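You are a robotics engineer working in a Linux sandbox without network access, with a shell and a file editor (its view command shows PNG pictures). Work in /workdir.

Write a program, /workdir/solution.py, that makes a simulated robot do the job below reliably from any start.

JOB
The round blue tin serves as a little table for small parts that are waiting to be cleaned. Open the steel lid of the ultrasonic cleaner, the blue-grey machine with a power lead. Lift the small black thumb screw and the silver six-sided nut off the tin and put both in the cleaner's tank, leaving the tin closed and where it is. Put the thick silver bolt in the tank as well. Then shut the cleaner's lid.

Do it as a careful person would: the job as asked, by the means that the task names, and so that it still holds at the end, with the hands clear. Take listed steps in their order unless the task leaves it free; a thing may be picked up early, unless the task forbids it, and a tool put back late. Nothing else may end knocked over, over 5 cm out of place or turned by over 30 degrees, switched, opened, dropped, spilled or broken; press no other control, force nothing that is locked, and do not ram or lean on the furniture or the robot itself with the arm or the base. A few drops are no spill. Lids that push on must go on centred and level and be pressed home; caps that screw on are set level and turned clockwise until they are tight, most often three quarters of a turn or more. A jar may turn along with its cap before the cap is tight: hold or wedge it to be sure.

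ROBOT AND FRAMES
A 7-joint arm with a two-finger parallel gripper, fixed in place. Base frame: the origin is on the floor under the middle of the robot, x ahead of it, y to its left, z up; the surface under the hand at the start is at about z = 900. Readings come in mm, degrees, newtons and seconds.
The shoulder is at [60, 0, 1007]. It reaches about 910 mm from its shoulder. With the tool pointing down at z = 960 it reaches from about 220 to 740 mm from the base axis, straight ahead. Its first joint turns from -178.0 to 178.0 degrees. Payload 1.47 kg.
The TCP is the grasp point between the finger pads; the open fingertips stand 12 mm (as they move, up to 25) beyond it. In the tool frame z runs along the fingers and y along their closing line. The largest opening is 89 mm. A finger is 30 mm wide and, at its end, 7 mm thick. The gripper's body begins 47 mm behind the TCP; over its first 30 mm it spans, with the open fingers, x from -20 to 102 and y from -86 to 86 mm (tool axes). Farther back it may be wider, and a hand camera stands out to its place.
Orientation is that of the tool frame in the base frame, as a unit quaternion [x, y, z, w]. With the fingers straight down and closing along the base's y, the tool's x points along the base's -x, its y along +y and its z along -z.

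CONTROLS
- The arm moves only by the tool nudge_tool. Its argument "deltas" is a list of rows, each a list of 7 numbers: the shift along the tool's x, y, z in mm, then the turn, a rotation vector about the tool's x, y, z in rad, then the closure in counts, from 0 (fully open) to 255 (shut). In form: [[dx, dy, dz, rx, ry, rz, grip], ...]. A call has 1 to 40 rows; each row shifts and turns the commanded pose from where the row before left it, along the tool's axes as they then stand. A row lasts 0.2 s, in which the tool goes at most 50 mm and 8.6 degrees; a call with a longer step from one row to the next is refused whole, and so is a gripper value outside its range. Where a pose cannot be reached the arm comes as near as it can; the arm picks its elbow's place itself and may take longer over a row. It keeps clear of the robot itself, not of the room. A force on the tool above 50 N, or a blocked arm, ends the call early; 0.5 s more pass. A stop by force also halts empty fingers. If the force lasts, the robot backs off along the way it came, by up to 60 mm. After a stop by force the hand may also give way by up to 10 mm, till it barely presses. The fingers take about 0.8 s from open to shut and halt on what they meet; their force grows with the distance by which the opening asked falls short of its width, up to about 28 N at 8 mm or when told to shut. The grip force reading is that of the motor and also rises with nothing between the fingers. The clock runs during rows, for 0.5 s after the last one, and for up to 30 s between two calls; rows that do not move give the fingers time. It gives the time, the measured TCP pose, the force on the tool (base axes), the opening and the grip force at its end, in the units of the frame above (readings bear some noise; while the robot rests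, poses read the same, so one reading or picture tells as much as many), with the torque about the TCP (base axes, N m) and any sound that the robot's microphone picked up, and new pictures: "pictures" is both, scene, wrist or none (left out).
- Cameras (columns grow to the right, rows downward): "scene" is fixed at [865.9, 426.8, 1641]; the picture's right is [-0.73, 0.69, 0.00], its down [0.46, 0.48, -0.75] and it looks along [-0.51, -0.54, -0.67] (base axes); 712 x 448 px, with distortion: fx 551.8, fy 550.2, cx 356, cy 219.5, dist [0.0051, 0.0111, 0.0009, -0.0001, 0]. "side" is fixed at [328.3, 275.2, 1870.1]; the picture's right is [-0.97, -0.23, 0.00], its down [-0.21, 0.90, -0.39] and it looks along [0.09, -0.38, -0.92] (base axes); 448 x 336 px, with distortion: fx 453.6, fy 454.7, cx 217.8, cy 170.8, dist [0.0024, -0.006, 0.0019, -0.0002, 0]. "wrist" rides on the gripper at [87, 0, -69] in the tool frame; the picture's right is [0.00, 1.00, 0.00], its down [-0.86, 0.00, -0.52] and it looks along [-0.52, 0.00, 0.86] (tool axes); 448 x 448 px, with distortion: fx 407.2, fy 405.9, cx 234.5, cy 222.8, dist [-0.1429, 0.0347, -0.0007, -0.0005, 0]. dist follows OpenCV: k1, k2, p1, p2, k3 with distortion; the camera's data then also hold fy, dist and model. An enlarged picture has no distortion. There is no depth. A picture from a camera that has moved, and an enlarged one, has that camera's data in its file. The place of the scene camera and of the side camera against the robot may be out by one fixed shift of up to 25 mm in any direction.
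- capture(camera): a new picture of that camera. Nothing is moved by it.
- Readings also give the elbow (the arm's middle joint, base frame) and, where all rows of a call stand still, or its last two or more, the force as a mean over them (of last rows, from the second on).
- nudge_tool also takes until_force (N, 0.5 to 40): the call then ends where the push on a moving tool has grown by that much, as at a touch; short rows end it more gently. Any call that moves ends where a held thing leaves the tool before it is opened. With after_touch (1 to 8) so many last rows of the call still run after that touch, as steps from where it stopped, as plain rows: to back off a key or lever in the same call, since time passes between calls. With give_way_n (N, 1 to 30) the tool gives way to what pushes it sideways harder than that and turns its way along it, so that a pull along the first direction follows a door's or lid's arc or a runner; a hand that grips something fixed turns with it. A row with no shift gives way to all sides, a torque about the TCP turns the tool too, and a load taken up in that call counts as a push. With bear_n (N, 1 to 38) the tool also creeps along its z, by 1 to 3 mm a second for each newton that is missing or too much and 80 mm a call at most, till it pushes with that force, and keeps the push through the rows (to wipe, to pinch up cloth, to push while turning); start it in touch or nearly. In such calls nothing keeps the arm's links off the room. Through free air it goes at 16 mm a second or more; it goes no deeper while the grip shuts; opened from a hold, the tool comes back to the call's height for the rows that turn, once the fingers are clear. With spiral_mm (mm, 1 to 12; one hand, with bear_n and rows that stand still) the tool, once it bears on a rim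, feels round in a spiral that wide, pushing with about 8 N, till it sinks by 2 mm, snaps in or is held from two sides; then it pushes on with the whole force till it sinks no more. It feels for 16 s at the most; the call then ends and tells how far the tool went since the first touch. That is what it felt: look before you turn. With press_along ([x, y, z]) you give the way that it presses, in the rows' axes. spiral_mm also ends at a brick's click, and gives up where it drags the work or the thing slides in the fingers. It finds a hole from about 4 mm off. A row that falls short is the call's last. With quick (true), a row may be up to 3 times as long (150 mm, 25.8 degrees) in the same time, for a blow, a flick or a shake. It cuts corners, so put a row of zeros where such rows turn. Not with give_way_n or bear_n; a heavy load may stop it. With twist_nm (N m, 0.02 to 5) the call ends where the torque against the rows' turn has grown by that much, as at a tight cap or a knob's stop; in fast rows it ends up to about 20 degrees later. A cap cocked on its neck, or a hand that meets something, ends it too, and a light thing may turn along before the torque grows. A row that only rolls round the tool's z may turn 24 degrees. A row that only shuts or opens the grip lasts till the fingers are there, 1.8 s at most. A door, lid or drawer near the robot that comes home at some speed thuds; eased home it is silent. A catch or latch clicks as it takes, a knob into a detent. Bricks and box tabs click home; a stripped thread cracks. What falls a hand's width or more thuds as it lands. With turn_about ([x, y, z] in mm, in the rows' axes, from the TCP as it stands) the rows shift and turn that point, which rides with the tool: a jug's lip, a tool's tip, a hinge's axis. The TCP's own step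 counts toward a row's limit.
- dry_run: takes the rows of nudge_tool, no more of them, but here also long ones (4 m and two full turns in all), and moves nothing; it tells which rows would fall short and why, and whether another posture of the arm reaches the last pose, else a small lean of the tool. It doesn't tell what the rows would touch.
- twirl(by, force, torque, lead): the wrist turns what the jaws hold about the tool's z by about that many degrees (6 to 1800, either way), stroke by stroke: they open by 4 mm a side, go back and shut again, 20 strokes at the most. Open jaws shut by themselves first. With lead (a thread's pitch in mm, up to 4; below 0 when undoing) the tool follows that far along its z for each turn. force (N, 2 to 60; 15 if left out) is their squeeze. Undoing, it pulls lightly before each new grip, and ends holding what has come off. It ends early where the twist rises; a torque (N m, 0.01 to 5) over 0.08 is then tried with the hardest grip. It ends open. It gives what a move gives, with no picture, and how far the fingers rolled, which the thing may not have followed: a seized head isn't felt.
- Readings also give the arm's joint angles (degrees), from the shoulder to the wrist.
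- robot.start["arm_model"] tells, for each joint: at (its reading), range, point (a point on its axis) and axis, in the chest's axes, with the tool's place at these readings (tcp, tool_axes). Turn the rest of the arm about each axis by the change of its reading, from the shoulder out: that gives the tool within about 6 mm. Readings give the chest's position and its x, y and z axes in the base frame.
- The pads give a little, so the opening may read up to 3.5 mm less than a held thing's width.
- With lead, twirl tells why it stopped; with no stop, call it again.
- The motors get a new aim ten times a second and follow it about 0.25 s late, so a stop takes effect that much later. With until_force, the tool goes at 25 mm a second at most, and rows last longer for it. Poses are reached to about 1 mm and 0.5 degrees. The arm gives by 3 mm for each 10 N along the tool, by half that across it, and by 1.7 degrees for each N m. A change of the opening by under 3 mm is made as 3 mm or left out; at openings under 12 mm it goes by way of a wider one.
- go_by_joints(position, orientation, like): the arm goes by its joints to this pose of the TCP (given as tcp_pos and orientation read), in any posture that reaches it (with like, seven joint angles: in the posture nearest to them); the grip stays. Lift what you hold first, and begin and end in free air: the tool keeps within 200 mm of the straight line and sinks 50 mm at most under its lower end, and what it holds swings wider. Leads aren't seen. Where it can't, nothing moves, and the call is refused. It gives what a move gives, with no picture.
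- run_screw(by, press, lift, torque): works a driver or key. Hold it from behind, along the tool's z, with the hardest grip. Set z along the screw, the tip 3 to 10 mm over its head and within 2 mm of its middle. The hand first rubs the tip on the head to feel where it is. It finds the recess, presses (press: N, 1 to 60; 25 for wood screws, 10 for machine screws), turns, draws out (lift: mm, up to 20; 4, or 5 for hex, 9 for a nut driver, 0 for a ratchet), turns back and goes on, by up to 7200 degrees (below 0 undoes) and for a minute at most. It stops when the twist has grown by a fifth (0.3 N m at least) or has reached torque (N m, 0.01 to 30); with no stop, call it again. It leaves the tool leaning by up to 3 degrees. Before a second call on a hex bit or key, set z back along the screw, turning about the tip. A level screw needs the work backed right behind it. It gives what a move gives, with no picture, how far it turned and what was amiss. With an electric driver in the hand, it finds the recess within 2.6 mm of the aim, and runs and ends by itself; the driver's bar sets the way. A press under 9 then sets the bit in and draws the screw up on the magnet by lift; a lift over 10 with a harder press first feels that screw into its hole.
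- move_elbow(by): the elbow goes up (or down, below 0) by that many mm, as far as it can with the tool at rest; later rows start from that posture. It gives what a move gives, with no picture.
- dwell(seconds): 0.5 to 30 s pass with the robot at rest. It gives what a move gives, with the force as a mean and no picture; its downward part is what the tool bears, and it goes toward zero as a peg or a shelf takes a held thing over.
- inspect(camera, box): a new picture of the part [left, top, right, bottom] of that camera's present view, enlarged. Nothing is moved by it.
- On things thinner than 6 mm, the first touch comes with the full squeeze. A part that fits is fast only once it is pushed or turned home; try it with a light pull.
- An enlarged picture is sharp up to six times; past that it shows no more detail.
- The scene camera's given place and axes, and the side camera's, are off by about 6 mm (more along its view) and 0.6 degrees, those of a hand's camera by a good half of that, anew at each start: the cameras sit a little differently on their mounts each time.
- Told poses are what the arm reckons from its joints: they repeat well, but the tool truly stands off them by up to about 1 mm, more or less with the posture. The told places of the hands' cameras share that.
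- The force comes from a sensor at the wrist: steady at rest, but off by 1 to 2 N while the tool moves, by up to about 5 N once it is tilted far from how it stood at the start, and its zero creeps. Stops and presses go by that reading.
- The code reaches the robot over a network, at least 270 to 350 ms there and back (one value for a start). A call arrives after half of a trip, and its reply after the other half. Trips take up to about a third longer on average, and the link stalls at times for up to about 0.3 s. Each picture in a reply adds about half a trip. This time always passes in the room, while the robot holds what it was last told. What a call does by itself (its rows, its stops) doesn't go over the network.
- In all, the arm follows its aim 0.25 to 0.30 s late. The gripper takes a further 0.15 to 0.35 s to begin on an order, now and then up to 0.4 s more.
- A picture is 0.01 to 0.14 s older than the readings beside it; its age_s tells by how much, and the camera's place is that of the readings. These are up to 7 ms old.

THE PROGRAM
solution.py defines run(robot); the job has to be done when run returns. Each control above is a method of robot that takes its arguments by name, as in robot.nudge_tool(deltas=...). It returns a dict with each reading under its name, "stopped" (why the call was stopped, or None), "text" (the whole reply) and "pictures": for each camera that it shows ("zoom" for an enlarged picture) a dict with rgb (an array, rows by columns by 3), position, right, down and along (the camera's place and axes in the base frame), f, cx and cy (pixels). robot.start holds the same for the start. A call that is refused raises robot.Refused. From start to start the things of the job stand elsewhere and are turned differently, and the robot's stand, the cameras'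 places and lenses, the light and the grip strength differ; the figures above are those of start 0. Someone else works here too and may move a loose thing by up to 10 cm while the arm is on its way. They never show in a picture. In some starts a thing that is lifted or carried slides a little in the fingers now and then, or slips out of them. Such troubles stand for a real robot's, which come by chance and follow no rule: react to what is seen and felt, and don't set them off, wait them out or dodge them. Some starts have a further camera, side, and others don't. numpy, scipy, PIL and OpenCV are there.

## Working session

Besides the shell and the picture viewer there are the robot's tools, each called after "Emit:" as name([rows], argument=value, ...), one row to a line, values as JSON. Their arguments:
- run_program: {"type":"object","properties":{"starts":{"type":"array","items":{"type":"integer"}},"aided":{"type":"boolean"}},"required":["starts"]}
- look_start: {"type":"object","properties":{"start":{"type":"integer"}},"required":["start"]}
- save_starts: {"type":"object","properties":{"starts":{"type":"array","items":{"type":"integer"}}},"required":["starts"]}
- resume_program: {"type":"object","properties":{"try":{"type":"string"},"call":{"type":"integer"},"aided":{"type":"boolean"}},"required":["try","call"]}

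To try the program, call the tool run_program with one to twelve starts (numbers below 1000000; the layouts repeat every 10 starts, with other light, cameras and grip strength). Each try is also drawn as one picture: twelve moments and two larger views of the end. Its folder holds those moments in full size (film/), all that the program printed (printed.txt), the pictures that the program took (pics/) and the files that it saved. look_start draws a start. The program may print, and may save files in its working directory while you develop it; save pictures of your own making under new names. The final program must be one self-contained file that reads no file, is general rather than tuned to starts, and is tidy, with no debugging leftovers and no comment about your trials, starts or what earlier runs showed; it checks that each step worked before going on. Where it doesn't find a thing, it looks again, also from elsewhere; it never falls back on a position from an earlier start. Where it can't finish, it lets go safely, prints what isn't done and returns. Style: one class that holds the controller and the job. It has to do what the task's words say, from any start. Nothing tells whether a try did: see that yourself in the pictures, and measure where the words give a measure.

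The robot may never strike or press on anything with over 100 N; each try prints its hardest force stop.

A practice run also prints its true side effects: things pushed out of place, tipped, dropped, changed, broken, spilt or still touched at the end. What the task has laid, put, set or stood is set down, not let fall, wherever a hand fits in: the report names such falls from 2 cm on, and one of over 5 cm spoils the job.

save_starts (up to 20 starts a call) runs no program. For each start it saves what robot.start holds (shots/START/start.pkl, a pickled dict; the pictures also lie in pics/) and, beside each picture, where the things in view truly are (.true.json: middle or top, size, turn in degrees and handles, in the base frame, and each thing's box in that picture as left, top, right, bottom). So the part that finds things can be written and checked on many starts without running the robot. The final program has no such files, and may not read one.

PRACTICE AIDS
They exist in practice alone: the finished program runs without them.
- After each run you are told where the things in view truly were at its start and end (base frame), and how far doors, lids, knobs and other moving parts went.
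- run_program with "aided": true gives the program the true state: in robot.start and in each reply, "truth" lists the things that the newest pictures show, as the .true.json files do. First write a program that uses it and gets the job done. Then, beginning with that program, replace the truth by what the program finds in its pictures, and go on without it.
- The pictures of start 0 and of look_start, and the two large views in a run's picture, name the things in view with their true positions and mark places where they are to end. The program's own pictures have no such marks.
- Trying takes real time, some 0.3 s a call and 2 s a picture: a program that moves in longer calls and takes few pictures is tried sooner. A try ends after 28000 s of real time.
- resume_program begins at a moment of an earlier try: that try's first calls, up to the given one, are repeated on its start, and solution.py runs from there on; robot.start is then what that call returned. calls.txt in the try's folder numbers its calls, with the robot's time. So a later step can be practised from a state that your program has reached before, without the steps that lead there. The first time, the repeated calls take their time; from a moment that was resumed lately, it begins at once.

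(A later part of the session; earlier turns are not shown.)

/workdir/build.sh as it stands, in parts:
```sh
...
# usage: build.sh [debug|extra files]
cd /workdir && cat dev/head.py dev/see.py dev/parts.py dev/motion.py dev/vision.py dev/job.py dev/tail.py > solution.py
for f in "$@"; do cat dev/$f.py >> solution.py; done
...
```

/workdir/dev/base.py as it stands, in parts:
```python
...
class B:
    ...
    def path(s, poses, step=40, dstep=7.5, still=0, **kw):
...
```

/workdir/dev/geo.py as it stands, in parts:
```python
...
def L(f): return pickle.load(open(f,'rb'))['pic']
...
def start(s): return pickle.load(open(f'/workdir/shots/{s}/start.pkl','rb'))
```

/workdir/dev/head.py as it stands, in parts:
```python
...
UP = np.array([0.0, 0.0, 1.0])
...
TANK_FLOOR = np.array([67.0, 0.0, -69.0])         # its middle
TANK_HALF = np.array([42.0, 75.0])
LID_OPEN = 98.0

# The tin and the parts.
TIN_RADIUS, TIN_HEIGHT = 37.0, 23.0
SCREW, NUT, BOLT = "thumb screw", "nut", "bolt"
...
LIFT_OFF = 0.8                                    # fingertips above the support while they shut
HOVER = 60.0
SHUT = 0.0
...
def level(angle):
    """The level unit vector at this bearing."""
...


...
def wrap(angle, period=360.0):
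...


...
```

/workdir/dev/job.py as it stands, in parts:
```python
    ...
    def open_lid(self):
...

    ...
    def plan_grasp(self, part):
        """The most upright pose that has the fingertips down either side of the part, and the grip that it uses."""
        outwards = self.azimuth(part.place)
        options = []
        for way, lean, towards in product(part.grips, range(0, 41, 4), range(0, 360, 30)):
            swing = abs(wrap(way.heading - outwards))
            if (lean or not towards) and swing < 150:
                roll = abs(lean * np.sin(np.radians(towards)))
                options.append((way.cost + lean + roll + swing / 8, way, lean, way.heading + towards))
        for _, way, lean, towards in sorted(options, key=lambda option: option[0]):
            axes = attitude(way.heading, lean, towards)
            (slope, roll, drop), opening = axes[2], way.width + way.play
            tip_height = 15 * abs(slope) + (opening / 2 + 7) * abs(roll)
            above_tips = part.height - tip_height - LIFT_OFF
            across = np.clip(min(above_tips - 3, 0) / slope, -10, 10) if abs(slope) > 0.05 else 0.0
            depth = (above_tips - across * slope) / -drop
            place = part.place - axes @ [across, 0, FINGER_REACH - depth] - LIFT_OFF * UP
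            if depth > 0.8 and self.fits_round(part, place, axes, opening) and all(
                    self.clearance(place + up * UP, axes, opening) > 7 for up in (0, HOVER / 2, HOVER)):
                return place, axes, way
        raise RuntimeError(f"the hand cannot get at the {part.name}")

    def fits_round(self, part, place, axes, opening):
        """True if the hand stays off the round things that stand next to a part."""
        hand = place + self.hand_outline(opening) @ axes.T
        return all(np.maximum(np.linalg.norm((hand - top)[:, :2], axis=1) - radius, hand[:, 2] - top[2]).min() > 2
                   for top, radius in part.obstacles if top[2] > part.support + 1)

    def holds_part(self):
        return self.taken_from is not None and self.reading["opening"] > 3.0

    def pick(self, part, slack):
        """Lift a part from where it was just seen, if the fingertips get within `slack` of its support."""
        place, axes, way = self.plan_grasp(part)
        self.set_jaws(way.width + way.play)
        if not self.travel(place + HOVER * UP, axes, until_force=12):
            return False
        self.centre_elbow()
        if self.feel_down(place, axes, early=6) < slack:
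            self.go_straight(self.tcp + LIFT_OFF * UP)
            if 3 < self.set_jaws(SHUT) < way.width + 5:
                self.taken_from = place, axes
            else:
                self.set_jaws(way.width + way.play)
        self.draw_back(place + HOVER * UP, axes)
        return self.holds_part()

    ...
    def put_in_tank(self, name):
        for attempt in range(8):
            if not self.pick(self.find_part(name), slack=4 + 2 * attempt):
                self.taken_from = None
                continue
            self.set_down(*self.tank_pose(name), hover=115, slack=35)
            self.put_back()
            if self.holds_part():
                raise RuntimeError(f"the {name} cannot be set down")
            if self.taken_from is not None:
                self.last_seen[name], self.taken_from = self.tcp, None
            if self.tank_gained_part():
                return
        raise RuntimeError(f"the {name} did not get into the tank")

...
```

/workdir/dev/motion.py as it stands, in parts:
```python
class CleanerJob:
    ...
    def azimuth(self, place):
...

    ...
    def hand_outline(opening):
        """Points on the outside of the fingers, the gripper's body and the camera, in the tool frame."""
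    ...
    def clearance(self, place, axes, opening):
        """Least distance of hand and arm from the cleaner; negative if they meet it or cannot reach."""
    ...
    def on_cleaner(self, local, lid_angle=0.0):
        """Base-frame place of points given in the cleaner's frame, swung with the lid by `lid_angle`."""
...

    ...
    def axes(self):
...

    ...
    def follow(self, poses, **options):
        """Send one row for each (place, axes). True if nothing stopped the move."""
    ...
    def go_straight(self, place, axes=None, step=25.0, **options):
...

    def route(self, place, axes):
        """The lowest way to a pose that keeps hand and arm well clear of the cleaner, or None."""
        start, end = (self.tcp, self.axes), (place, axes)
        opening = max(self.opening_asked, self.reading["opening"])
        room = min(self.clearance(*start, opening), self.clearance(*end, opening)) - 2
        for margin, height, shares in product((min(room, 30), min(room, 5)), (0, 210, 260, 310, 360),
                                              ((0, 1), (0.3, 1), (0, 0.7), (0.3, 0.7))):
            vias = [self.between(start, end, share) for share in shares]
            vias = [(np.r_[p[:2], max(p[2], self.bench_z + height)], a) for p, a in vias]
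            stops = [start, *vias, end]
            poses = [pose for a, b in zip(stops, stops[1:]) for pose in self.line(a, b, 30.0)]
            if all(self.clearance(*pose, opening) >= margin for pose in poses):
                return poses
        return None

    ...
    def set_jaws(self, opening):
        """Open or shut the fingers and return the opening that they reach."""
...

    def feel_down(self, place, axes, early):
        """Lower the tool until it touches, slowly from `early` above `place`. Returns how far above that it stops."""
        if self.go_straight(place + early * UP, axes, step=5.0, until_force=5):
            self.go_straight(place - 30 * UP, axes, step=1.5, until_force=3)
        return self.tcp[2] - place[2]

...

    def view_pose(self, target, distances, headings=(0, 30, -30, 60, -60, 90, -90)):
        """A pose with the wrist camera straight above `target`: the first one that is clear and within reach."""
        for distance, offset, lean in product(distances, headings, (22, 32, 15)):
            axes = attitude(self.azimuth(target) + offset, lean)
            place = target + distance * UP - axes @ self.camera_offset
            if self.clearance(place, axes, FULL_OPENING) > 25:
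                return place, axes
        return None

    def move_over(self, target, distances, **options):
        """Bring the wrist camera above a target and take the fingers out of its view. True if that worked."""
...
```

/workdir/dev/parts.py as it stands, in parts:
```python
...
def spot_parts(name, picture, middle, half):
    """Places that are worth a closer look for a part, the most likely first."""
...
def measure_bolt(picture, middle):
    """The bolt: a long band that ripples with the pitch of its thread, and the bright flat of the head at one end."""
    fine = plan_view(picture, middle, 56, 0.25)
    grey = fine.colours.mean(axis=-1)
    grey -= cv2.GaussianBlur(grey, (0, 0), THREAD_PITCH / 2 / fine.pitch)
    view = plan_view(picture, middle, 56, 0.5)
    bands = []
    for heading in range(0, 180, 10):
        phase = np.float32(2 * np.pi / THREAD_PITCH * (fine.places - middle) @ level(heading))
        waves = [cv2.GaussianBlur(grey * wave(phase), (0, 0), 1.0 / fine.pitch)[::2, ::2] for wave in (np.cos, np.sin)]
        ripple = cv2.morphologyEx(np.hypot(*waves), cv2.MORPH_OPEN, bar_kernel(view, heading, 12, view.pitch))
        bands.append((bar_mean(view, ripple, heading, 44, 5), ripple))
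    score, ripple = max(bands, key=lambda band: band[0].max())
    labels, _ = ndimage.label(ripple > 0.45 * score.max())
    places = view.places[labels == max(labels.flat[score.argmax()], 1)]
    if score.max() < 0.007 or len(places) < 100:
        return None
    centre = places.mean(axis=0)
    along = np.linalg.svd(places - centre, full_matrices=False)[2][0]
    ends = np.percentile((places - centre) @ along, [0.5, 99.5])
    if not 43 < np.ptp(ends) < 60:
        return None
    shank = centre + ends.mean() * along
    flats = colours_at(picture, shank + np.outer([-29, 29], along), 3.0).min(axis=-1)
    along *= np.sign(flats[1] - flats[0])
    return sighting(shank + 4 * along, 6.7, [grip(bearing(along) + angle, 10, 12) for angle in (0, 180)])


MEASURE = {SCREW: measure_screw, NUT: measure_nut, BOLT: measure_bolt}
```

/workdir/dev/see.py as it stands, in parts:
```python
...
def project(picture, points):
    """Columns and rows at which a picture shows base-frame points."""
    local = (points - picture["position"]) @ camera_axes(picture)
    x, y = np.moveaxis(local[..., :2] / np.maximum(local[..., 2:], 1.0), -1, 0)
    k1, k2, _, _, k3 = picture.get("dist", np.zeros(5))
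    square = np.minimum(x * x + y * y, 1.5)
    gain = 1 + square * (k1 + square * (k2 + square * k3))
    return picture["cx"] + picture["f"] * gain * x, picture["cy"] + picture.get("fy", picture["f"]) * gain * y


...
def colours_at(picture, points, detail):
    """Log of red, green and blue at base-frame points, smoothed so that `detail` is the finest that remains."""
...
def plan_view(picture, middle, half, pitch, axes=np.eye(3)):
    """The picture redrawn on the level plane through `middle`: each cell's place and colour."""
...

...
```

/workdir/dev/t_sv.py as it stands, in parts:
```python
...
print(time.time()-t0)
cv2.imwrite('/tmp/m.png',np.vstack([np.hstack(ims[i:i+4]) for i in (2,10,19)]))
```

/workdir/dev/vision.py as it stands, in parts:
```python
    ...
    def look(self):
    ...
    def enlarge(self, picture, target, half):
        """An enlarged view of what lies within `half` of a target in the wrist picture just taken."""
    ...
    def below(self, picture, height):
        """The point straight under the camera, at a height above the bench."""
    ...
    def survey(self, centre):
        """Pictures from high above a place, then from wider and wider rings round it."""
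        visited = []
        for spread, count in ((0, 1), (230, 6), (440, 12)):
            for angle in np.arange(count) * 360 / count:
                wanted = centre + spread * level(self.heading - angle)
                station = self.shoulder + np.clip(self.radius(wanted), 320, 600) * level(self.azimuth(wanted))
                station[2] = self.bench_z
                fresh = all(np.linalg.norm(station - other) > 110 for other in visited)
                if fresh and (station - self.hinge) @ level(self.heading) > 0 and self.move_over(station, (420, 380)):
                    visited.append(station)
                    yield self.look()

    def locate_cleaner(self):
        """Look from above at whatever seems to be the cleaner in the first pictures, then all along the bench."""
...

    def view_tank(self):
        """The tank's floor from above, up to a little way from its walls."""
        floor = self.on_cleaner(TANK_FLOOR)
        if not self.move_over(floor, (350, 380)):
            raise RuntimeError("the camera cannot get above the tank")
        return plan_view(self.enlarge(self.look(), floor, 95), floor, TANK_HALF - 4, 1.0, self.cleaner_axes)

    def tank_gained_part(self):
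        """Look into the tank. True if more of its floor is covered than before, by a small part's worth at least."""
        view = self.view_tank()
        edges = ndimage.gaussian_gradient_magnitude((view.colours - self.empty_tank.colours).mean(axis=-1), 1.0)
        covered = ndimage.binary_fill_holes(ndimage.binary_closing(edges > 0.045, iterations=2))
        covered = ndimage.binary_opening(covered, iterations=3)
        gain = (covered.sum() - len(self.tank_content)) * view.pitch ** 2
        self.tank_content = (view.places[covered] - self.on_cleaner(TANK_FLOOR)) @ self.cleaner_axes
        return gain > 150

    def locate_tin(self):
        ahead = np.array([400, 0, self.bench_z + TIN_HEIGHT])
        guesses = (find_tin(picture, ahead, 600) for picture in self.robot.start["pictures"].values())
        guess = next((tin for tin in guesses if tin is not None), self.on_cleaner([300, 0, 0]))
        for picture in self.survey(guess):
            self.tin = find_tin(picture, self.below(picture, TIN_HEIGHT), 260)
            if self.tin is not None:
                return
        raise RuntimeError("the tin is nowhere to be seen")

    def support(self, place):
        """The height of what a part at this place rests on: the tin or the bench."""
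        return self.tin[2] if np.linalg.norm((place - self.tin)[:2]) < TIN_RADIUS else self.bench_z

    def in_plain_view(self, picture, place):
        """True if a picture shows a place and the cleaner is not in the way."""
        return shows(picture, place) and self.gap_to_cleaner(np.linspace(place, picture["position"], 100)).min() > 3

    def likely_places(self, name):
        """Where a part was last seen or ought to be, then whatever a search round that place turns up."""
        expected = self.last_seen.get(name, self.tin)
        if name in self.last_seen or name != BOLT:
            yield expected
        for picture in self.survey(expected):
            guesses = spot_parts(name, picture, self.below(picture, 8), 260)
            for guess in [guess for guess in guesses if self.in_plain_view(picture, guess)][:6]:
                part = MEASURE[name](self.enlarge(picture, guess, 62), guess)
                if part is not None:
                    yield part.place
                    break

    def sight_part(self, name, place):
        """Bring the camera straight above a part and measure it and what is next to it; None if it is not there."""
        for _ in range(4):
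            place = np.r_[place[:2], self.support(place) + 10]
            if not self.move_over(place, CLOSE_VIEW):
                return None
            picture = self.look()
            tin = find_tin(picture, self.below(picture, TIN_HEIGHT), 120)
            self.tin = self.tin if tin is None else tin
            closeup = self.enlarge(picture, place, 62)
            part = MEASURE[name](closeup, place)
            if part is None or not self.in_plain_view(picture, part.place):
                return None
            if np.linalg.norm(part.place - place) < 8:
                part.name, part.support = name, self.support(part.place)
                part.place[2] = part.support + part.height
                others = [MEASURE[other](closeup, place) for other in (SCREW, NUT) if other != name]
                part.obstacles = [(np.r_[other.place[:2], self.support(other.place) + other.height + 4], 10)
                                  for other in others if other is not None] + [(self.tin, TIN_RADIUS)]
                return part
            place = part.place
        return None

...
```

```bash
cd /workdir && grep -h "STOP" runs/011_start2[57]/log.txt | cut -c200-600; sed -n '/pick </,$p' runs/011_start27/log.txt | tail -12 | cut -c1-120; cat > /tmp/s.py <<'E'
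import sys,glob,time,pickle; sys.path.insert(0,'dev')
exec(open('dev/head.py').read()+open('dev/see.py').read()+open('dev/parts.py').read())
from geo import L
ims=[L('runs/011_start25/022_look.pkl')['rgb'][...,::-1].copy()]
c=np.array([522,621,908.])
for f in sorted(glob.glob('runs/011_start27/*look.pkl')):
    if int(f.split('/')[-1][:3])<34: continue
    pic=L(f); im=pic['rgb'][...,::-1].copy()
    cand=spot_parts(BOLT,pic,np.r_[pic['position'][:2],908],260)
    for i,p in enumerate(cand[:8]):
        u,v=project(pic,p); cv2.putText(im,str(i),(int(u),int(v)),0,0.6,(0,255,255),2)
    u,v=project(pic,c); cv2.circle(im,(int(u),int(v)),25,(0,0,255),1); cv2.putText(im,f[-12:-9],(5,20),0,0.6,(0,255,0),2); ims.append(im)
while len(ims)%4: ims.append(ims[0]*0)
cv2.imwrite('/tmp/m.png',cv2.resize(np.vstack([np.hstack(ims[i:i+4]) for i in range(0,len(ims),4)]),None,fx=.85,fy=.85,interpolation=cv2.INTER_AREA))
E
python /tmp/s.py
```

```text
] | opening: 0.0 | grasp_force: 21.1 | joint angles: [42.7, -0.3, 10.1, 96.8, 18.6, 81.3, 5.5] | elbow: [91.0, 41.0, 1299.9] | joints allow a turn about the tool's z of: [170.0, -180.0] | chest position: [0.1, 0.2, 1007.0] | chest axes: [[1.0, 0.0, -0.0001], [0.0, 1.0, 0.0], [0.0001, 0.0, 1.0]] | stopped in row 12: the held thing left the tool; the commanded pos
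] | opening: 0.0 | grasp_force: 20.4 | joint angles: [40.5, 13.0, 13.5, 77.7, -3.2, 89.6, 62.3] | elbow: [139.9, 84.1, 1281.0] | joints allow a turn about the tool's z of: [110.0, -240.0] | chest position: [0.1, -0.1, 1006.9] | chest axes: [[1.0, 0.0, 0.0], [0.0, 1.0, 0.0], [0.0, 0.0, 1.0]] | heard: thud | stopped in row 10: the held thing left the tool; the comma
160 #29 sight_part bolt [505.3, 406.0, 908.0] -> <[495.5, 411.2, 906.7] h6.7 n2 hd147 obs1> 
160 #29 plan_grasp <[495.5, 411.2, 906.7] h6.7 n2 hd147 obs1> -> ([495.5, 411.2, 925.0] z[0.0, 0.0, -1.0] <hd 327>) 
175 #29 feel_down [495.5, 411.2, 925.0] z[0.0, 0.0, -1.0] -> 0.4 
178 #29 set_jaws 0.0 -> 9.5 
180 #29 pick <[495.5, 411.2, 906.7] h6.7 n2 hd147 obs1> -> True 
180 #29 tank_pose bolt -> ([188.4, 438.7, 986.0] z[0.0, 0.0, -1.0]) 
  STOP {} 183.2 [392.4, 419.4, 1110.1] time: 183.2 | tcp_pos: [392.4, 419.4, 1110.1] | orientation: [0.997, -0.076, 0.00
183 #29 travel [188.4, 438.7, 1101.0] z[0.0, 0.0, -1.0] -> False 
190 #31 tank_gained_part -> False area 769
193 #33 sight_part bolt [392.4, 419.4, 1110.1] -> None 
240 #72 sight_part bolt [448.3, 53.4, 908.0] -> None 
248 #76 sight_part bolt [669.9, -44.3, 908.0] -> None 
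```

View /tmp/m.png

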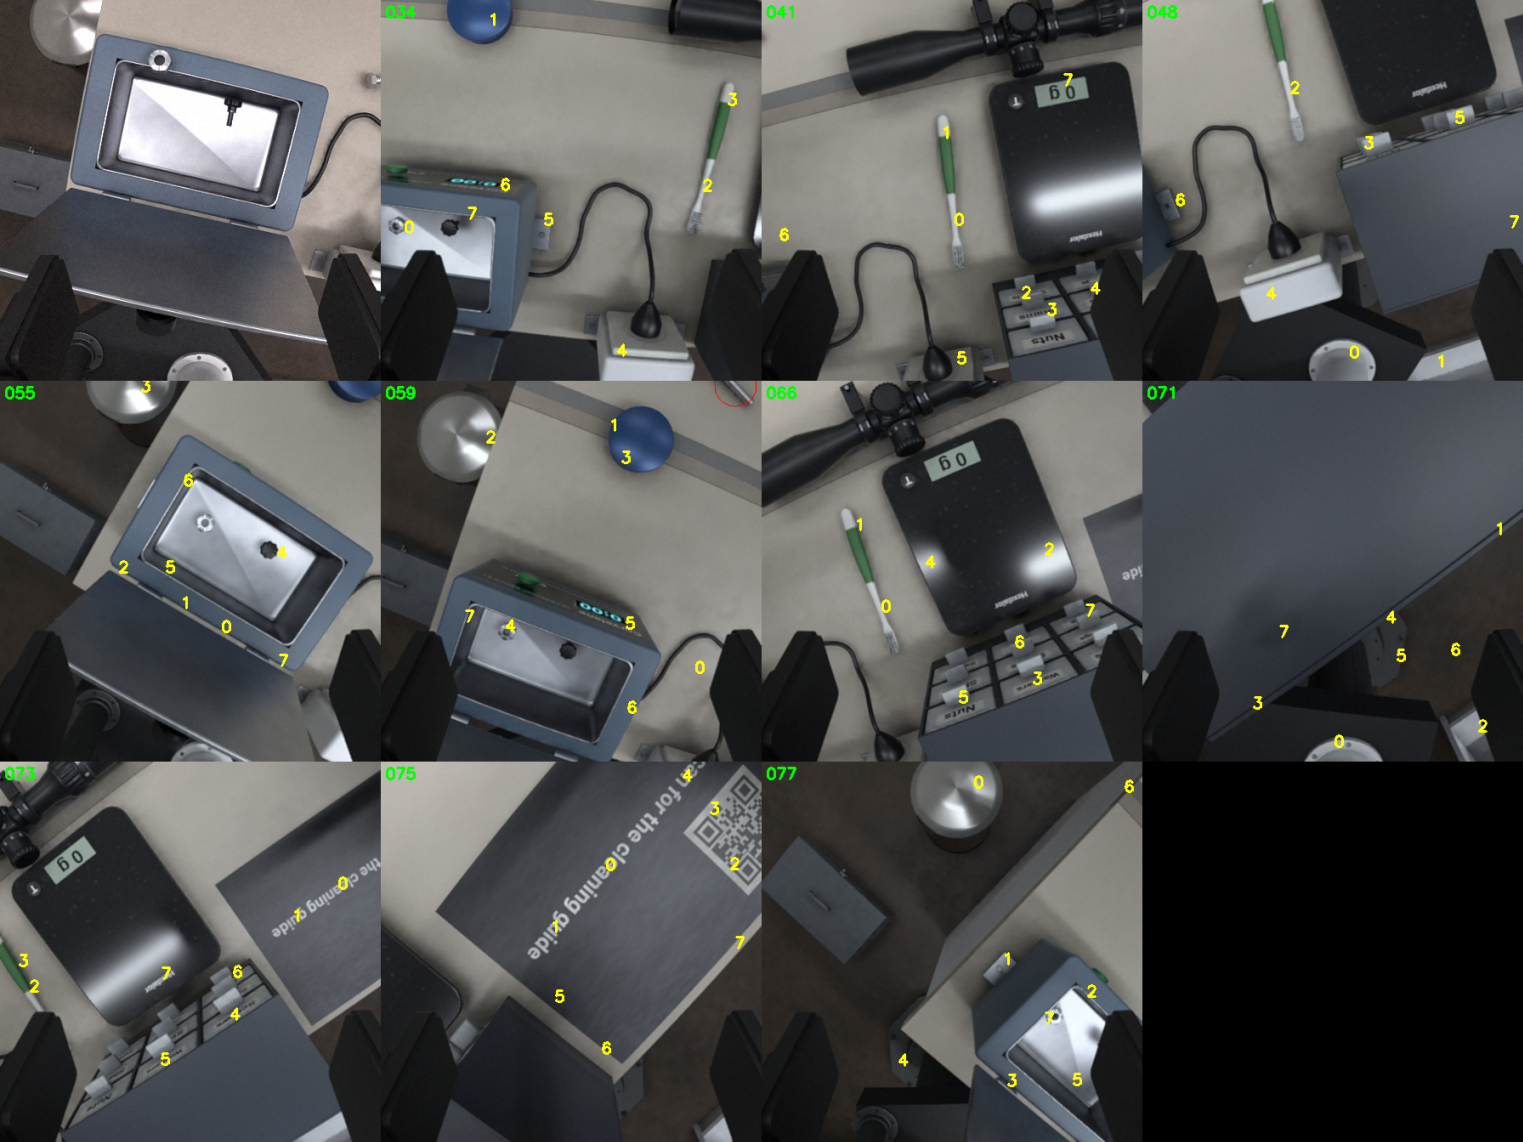

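```bash
cd /workdir && cat > /tmp/s.py <<'E'
import sys,glob,time,pickle,re; sys.path.insert(0,'dev')
exec(open('dev/head.py').read()+open('dev/see.py').read()+open('dev/parts.py').read())
def changes(a,b,mid,half,A,thr=0.045):
    v0,v=(plan_view(p,mid,half,1.0,A) for p in (a,b))
    e=ndimage.gaussian_gradient_magnitude((v.colours-v0.colours).mean(-1),1.0)
    c=ndimage.binary_opening(ndimage.binary_fill_holes(ndimage.binary_closing(e>thr,iterations=2)),iterations=3)
    return (v.places[c]-mid)@A,e
ims=[]
for d in sorted(glob.glob('runs/01[01]_*')):
    ns=[10]+[int(re.search(r'#(\d+)',l).group(1)) for l in open(d+'/log.txt') if 'tank_gained' in l]
    P=[pickle.load(open(d+'/%03d_look.pkl'%(n-1),'rb')) for n in ns]; A=P[0]['axes']; fl=P[0]['hinge']+A@TANK_FLOOR
    out=[]
    for p in P[1:]:
        t,_=changes(P[0]['pic'],p['pic'],fl,TANK_HALF-4,A); r,e=changes(P[0]['pic'],p['pic'],fl+65*UP,(62,96),A,0.06)
        r=r[np.any(np.abs(r[:,:2])>TANK_HALF+2,axis=1)]
        out.append((len(t),len(r)))
    ims.append(np.clip(e*2000,0,255).astype(np.uint8)); print(d,out)
cv2.imwrite('/tmp/m.png',cv2.resize(np.hstack(ims),None,fx=1.2,fy=1.2))
E
python /tmp/s.py
```

```text
runs/010_start20 [(422, 26), (776, 0), (1692, 16)]
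runs/010_start24 [(413, 89), (746, 11), (1630, 0)]
runs/010_start28 [(419, 0), (767, 20), (1572, 25)]
runs/011_start21 [(409, 0), (721, 0), (1615, 0)]
runs/011_start22 [(412, 10), (755, 29), (1700, 57)]
runs/011_start23 [(413, 0), (746, 0), (1534, 0)]
runs/011_start25 [(221, 33), (219, 302)]
runs/011_start26 [(415, 14), (767, 9), (1694, 19)]
runs/011_start27 [(414, 0), (731, 159), (724, 24)]
runs/011_start29 [(406, 0), (754, 0), (1703, 15)]
```

View /tmp/m.png

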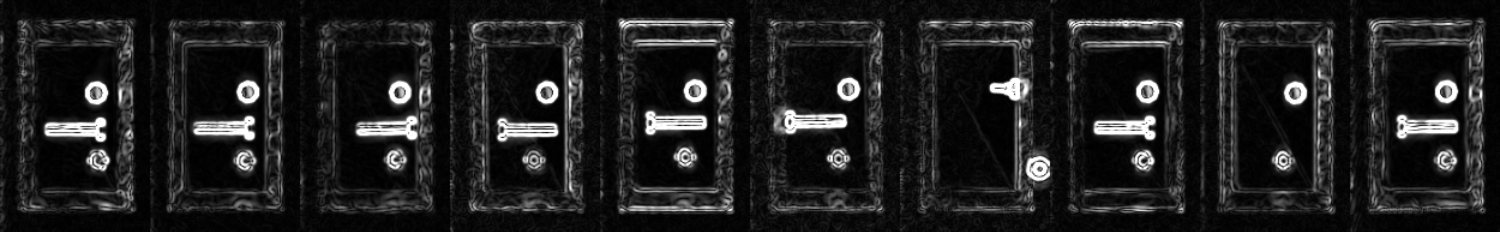

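```bash
cd /workdir && cat > /tmp/s.py <<'E'
import sys,glob,time,pickle,re; sys.path.insert(0,'dev')
src=open('dev/parts.py').read().replace("    shank = centre + ends.mean() * along\n","""    shank = centre + ends.mean() * along
    def line(off,s=np.arange(-20,20,0.2)): return colours_at(picture,shank+np.outer(s,along)+off*np.cross(UP,along),0.25).mean(-1)
    g=np.mean([line(o) for o in (-2,-1,0,1,2)],0); g=g-ndimage.gaussian_filter1d(g,15); sp=np.abs(np.fft.rfft(g*np.hanning(len(g))))**2; fr=np.fft.rfftfreq(len(g),0.2)
    DBG[:]=[score.max(),np.ptp(ends),len(places)/4/np.ptp(ends),sp[(fr>0.58)&(fr<0.76)].sum()/sp[fr>0.15].sum()]
""")
DBG=[]
exec(open('dev/head.py').read()+open('dev/see.py').read()+src)
out={}
for f in sorted(glob.glob('runs/01[01]_*/*enlarge.pkl')):
    d=pickle.load(open(f,'rb'))
    if d['args'][1]!=62: continue
    for name in MEASURE:
        if name!=BOLT and not f.startswith(('runs/011_start27','runs/011_start25')): continue
        r=MEASURE[name](d['pic'],d['args'][0])
        if r is not None: print(f[5:-12],name,r.place.round(),'%.3f len %.0f w %.1f pure %.2f'%tuple(DBG) if name==BOLT else '')
E
python /tmp/s.py
```

```text
010_start20/026 bolt [710. -32. 908.] 0.061 len 50 w 4.1 pure 0.83
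010_start20/028 bolt [710. -32. 910.] 0.085 len 51 w 4.3 pure 0.91
010_start24/025 bolt [738.  -5. 908.] 0.031 len 55 w 5.9 pure 0.63
010_start24/027 bolt [735.  -4. 910.] 0.059 len 49 w 5.6 pure 0.83
010_start28/025 bolt [ 482. -248.  908.] 0.055 len 52 w 4.7 pure 0.97
010_start28/027 bolt [ 482. -248.  910.] 0.044 len 52 w 4.7 pure 0.96
011_start21/025 bolt [498. 385. 908.] 0.046 len 49 w 4.6 pure 0.82
011_start21/027 bolt [494. 384. 910.] 0.030 len 52 w 3.9 pure 0.45
011_start22/025 bolt [315. 553. 908.] 0.020 len 53 w 8.3 pure 0.08
011_start22/027 bolt [315. 553. 910.] 0.027 len 53 w 6.6 pure 0.19
011_start22/031 bolt [288. 625. 908.] 0.062 len 50 w 5.9 pure 0.62
011_start22/033 bolt [288. 624. 910.] 0.044 len 52 w 5.0 pure 0.49
011_start23/025 bolt [449. 633. 908.] 0.028 len 51 w 5.5 pure 0.40
011_start23/027 bolt [441. 635. 910.] 0.032 len 53 w 4.7 pure 0.28
011_start25/013 thumb screw [508. 552. 933.] 
011_start25/013 nut [482. 579. 933.] 
011_start25/015 thumb screw [507. 553. 933.] 
011_start25/015 nut [482. 579. 933.] 
011_start25/019 nut [481. 579. 933.] 
011_start25/021 nut [481. 579. 933.] 
011_start25/034 bolt [537. 331. 908.] 0.083 len 48 w 5.2 pure 0.80
011_start25/042 bolt [535. 331. 908.] 0.045 len 51 w 6.4 pure 0.08
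011_start25/053 bolt [533. 332. 908.] 0.060 len 53 w 5.3 pure 0.69
011_start26/025 bolt [ 247. -466.  908.] 0.019 len 57 w 4.6 pure 0.27
011_start26/027 bolt [ 253. -465.  910.] 0.102 len 51 w 4.7 pure 0.89
011_start27/013 thumb screw [400. 589. 933.] 
011_start27/013 nut [374. 615. 933.] 
011_start27/015 thumb screw [400. 590. 933.] 
011_start27/015 nut [374. 615. 933.] 
011_start27/019 nut [374. 615. 933.] 
011_start27/021 nut [374. 615. 933.] 
011_start27/025 bolt [505. 406. 908.] 0.049 len 48 w 5.6 pure 0.90
011_start27/027 bolt [495. 411. 910.] 0.033 len 52 w 6.5 pure 0.59
011_start27/029 bolt [496. 411. 910.] 0.029 len 52 w 7.0 pure 0.38
011_start27/044 nut [407. 129. 908.] 
011_start27/045 nut [401.  79. 908.] 
011_start27/070 bolt [448.  53. 908.] 0.010 len 59 w 5.1 pure 0.01
011_start27/074 bolt [670. -44. 908.] 0.011 len 49 w 7.4 pure 0.00
011_start29/026 bolt [548. -85. 908.] 0.022 len 56 w 5.1 pure 0.74
011_start29/028 bolt [550. -83. 910.] 0.068 len 51 w 4.3 pure 0.91
```

```bash
cd /workdir && cat > /tmp/s.py <<'E'
import sys,glob,time,pickle,re; sys.path.insert(0,'dev')
src=open('dev/parts.py').read().replace("    shank = centre + ends.mean() * along\n","""    shank = centre + ends.mean() * along
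    g = colours_at(picture, shank + np.outer(np.arange(-18, 18, 0.25), along), 0.5).mean(axis=-1)
    smooth = ndimage.gaussian_filter1d(g, 3)
    DBG[:]=[score.max(),np.std(g-smooth)/np.std(smooth-ndimage.gaussian_filter1d(g,16))]
""")
DBG=[]
exec(open('dev/head.py').read()+open('dev/see.py').read()+src)
out=[]
for f in sorted(glob.glob('runs/01[01]_*/*enlarge.pkl')):
    d=pickle.load(open(f,'rb'))
    if d['args'][1]!=62 or int(f.split('/')[-1][:3])<24: continue
    r=measure_bolt(d['pic'],d['args'][0])
    if r is not None: out.append('%s %.3f %.2f'%(f[14:-12],*DBG))
for f in sorted(glob.glob('runs/00[5-9]_*/*zoom_olt.pkl')):
    d=pickle.load(open(f,'rb')); c=np.array(d['truth']['bolt']['centre'],float)
    r=measure_bolt(d['pic'],c)
    if r is not None: out.append('%s %.3f %.2f'%(f[14:-13],*DBG))
print(' | '.join(out))
E
python /tmp/s.py
```

```text
20/026 0.061 18.38 | 20/028 0.085 14.20 | 24/025 0.031 6.69 | 24/027 0.059 3.91 | 28/025 0.055 11.37 | 28/027 0.044 5.73 | 21/025 0.046 12.14 | 21/027 0.030 5.59 | 22/025 0.020 2.84 | 22/027 0.027 4.05 | 22/031 0.062 10.78 | 22/033 0.044 7.38 | 23/025 0.028 1.74 | 23/027 0.032 5.10 | 25/034 0.083 8.72 | 25/042 0.045 11.33 | 25/053 0.060 9.43 | 26/025 0.019 4.47 | 26/027 0.102 20.60 | 27/025 0.049 2.77 | 27/027 0.033 4.31 | 27/029 0.029 5.21 | 27/070 0.010 0.76 | 27/074 0.011 0.55 | 29/026 0.022 8.17 | 29/028 0.068 18.63 | 5/20 0.034 5.03 | 6/20 0.062 13.82 | 8/20 0.030 7.23 | 8/25 0.028 6.58 | 8/30 0.028 5.57 | 8/35 0.028 5.81 | 8/40 0.028 4.97 | 8/45 0.029 5.28 | 0/20 0.043 14.55 | 1/20 0.038 5.70 | 18/20 0.071 10.74 | 2/20 0.018 0.84 | 3/20 0.055 5.86 | 4/20 0.043 3.29 | 4/25 0.043 3.09 | 4/30 0.027 4.44 | 4/35 0.027 3.84 | 4/40 0.027 3.76 | 4/45 0.027 3.90 | 7/20 0.025 3.01 | 9/20 0.051 13.87 | 9/25 0.040 10.48 | 9/30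 0.039 15.91 | 9/35 0.040 11.58 | 9/40 0.040 14.06 | 9/45 0.040 11.83 | 14/20 0.049 3.21 | 4/20 0.043 3.50 | 4/25 0.021 2.07 | 4/30 0.021 2.14 | 4/35 0.023 1.97 | 4/40 0.021 2.04 | 4/45 0.021 1.95 | 9/20 0.051 14.12 | 0/04_fa 0.040 9.45 | 1/04_fa 0.070 22.84 | 12/04_fa 0.011 1.78 | 19/04_fa 0.046 9.56 | 3/04_fa 0.078 11.10 | 6/04_fa 0.026 5.39 | 8/04_fa 0.046 11.79
```

```bash
cd /workdir && python - <<'E'
h=open('dev/head.py').read()
h=h.replace('''TANK_HALF = np.array([42.0, 75.0])
''','''TANK_HALF = np.array([42.0, 75.0])
RIM = np.array([67.0, 0.0, -4.0])                 # middle of the flat top round the tank
RIM_HALF = np.array([67.0, 100.0])
''')
open('dev/head.py','w').write(h)

m=open('dev/motion.py').read()
m=m.replace('''        for margin, height, shares in product((min(room, 30), min(room, 5)), (0, 210, 260, 310, 360),
                                              ((0, 1), (0.3, 1), (0, 0.7), (0.3, 0.7))):''','''        for margin, height, shares in product((min(room, 20), min(room, 5)), (0, 175, 230, 290, 350),
                                              ((0.6, 1), (0.3, 1), (0, 0.4), (0, 0.7), (0, 1), (0.3, 0.7))):''')
m=m.replace('''    def view_pose(self, target, distances, headings=(0, 30, -30, 60, -60, 90, -90)):''','''    def view_pose(self, target, distances, headings=(0, 30, -30, 60, -60, 90, -90), leans=(22, 32, 15, 44)):''')
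m=m.replace("product(distances, headings, (22, 32, 15))","product(distances, headings, leans)")
m=m.replace("place - 30 * UP, axes, step=1.5","place - 12 * UP, axes, step=1.5")
open('dev/motion.py','w').write(m)

v=open('dev/vision.py').read()
v=v.replace('''                station = self.shoulder + np.clip(self.radius(wanted), 320, 600) * level(self.azimuth(wanted))
                station[2] = self.bench_z
                fresh = all(np.linalg.norm(station - other) > 110 for other in visited)
                if fresh and (station - self.hinge) @ level(self.heading) > 0 and self.move_over(station, (420, 380)):
                    visited.append(station)
                    yield self.look()
''','''                station = self.shoulder + np.clip(self.radius(wanted), 320, 700) * level(self.azimuth(wanted))
                station[2] = self.bench_z
                behind = (station - self.hinge) @ level(self.heading) < 0
                if behind or any(np.linalg.norm(station - other) < 110 for other in visited):
                    continue
                if self.move_over(station, (420, 380), leans=(28, 36, 44)):
                    visited.append(station)
                    yield self.look()
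''')
a=v.index("    def view_tank"); b=v.index("    def locate_tin")
v=v[:a]+'''    def view_tank(self):
        if not self.move_over(self.on_cleaner(TANK_FLOOR), (350, 380)):
            raise RuntimeError("the camera cannot get above the tank")
        return self.look()

    def covered(self, picture, middle, half):
        """The square millimetres of a level patch of the cleaner on which something lies, as offsets from `middle`."""
        middle = self.on_cleaner(middle)
        before, now = (plan_view(shot, middle, half, 1.0, self.cleaner_axes) for shot in (self.empty_tank, picture))
        edges = ndimage.gaussian_gradient_magnitude((now.colours - before.colours).mean(axis=-1), 1.0)
        blobs = ndimage.binary_fill_holes(ndimage.binary_closing(edges > 0.045, iterations=2))
        return (now.places[ndimage.binary_opening(blobs, iterations=3)] - middle) @ self.cleaner_axes

    def arrived(self, name):
        """Look into the tank. True if one more part lies there; one that lies on the rim is noted for the next try."""
        picture = self.view_tank()
        before, self.tank_content = self.tank_content, self.covered(picture, TANK_FLOOR, TANK_HALF - 4)
        on_top = self.covered(picture, RIM, RIM_HALF - 3)
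        on_rim = on_top[np.any(np.abs(on_top[:, :2]) > TANK_HALF + 8, axis=1)]
        if len(on_rim) > 70:
            self.last_seen[name] = self.on_cleaner(RIM + np.median(on_rim, axis=0))
        return len(self.tank_content) > len(before) + 150

'''+v[b:]
a=v.index("    def support"); b=v.index("    def in_plain_view")
v=v[:a]+'''    def support(self, place):
        """The height of what a part at this place rests on: the tank's floor, the rim, the tin or the bench."""
        offset = np.abs((place - self.on_cleaner(RIM)) @ self.cleaner_axes)[:2]
        if np.all(offset < RIM_HALF):
            return self.on_cleaner(TANK_FLOOR if np.all(offset < TANK_HALF - 4) else RIM)[2]
        return self.tin[2] if np.linalg.norm((place - self.tin)[:2]) < TIN_RADIUS else self.bench_z

'''+v[b:]
a=v.index("            guesses = spot_parts(name"); b=v.index("    def sight_part")
v=v[:a]+'''            guesses = spot_parts(name, picture, self.below(picture, 8), 280)
            guesses = [guess for guess in guesses if self.in_plain_view(picture, guess)][:5]
            parts = [MEASURE[name](self.enlarge(picture, guess, 62), guess) for guess in guesses]
            yield from (part.place for part in parts if part is not None)

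'''+v[b:]
open('dev/vision.py','w').write(v)

j=open('dev/job.py').read()
j=j.replace("self.tank_gained_part()","self.arrived(name)").replace("hover=115","hover=90")
j=j.replace('''            if depth > 0.8 and self.fits_round(part, place, axes, opening) and all(
                    self.clearance(place + up * UP, axes, opening) > 7 for up in (0, HOVER / 2, HOVER)):
                return place, axes, way
''','''            if depth > 0.8 and self.hand_fits(part, place, axes, opening):
                return place, axes, way
''')
a=j.index("    def fits_round"); b=j.index("    def holds_part")
j=j[:a]+'''    def hand_fits(self, part, place, axes, opening):
        """True if the hand can come down to a pose by a part without meeting the cleaner or the part's neighbours."""
        hand = place + self.hand_outline(opening) @ axes.T
        for top, radius in part.obstacles:
            gaps = np.maximum(np.linalg.norm((hand - top)[:, :2], axis=1) - radius, hand[:, 2] - top[2])
            if top[2] > part.support + 1 and gaps.min() < 2:
                return False
        lowest = 10 if part.support > self.hinge[2] + 2 * RIM[2] else 0
        return all(self.clearance(place + up * UP, axes, opening) > 7 for up in (lowest, HOVER / 2, HOVER))

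'''+j[b:]
j=j.replace('''        if self.feel_down(place, axes, early=6) < slack:
            self.go_straight(self.tcp + LIFT_OFF * UP)
''','''        touch = self.feel_down(place, axes, early=6)
        if touch < slack:
            self.go_straight(self.tcp + LIFT_OFF * UP if touch > -8 else place, axes)
''')
open('dev/job.py','w').write(j)
d=open('dev/dbg.py').read().replace('tank_gained_part','arrived'); open('dev/dbg.py','w').write(d)
d=open('dev/summ.sh').read().replace('tank_gained','arrived'); open('dev/summ.sh','w').write(d)
E
cat > dev/stress.py <<'E'


KEY = {SCREW: 'small thumb screw', NUT: 'nut', BOLT: 'bolt'}
class Stress(CleanerJob):
    drops = 0
    def where(self, name):
        for cam in ('scene', 'side', 'wrist'):
            try: rep = self.robot.capture(camera=cam)
            except self.robot.Refused: continue
            for t in rep.get('truth', []):
                if t['name'] == KEY[name]:
                    c = np.array(t['centre'], float)
                    return '%s r%.0f tilt %s yaw %.0f' % (np.round((c - self.hinge) @ self.cleaner_axes).astype(int).tolist(), self.radius(c), t['tilt'], wrap(t['yaw'] - self.heading, 180))
        return 'unseen'
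    def set_down(self, place, axes, hover, slack):
        if self.drops > 0 and slack < 100:
            self.drops -= 1
            poses = self.route(place + hover * UP, axes)
            marks = np.cumsum([0] + [np.linalg.norm(a[0] - b[0]) for a, b in zip(poses, poses[1:])])
            cut = int(np.searchsorted(marks, self.rng.uniform(0, 0.92) * marks[-1])) + 1
            self.follow(poses[:max(cut - 1, 1)])
            self.opening_asked = self.reading['opening'] + 5
            self.follow([poses[min(cut - 1, len(poses) - 1)]] * 3); self.set_jaws(SHUT)
            self.dropped = np.round((self.tcp - self.hinge) @ self.cleaner_axes).astype(int).tolist()
            return
        super().set_down(place, axes, hover, slack)
    def arrived(self, name):
        ok = super().arrived(name)
        if self.dropped: print('DROP', name[-5:], self.dropped, '->', self.where(name), 'IN' if ok else '', file=_log, flush=True)
        self.dropped = None
        return ok
    def work(self):
        self.rng = np.random.default_rng(int(self.robot.start['pictures']['scene']['rgb'].sum())); self.dropped = None
        self.locate_cleaner(); self.open_lid(); self.locate_tin()
        for name in (SCREW, NUT, BOLT):
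            self.drops = 2
            try: self.put_in_tank(name); print('RESULT ok', name, self.where(name), file=_log, flush=True)
            except RuntimeError as e: print('RESULT FAIL', e, self.where(name), file=_log, flush=True)
def run(robot): Stress(robot).work()
E
./build.sh dbg stress; python dev/t_plan.py 2>&1 | tail -3 | cut -c1-200; rm -f log.txt
```

```text
7 rew r681 lean 4 roll 0 sw -0 c0 view 290 0.0s | nut r691 lean 8 roll 0 sw 12 c0 view 290 0.0s | olt r598 lean 0 roll 0 sw -78 c0 view 290 0.0s
8 rew r615 lean 0 roll 0 sw 6 c0 view 290 0.0s | nut r621 lean 0 roll 0 sw 18 c0 view 290 0.0s | olt r489 lean 12 roll -10 sw 77 c0 view 290 0.1s
9 rew r591 lean 0 roll 0 sw -3 c0 view 290 0.0s | nut r594 lean 0 roll 0 sw 23 c0 view 290 0.0s | olt r497 lean 0 roll 0 sw 57 c0 view 290 0.0s
```

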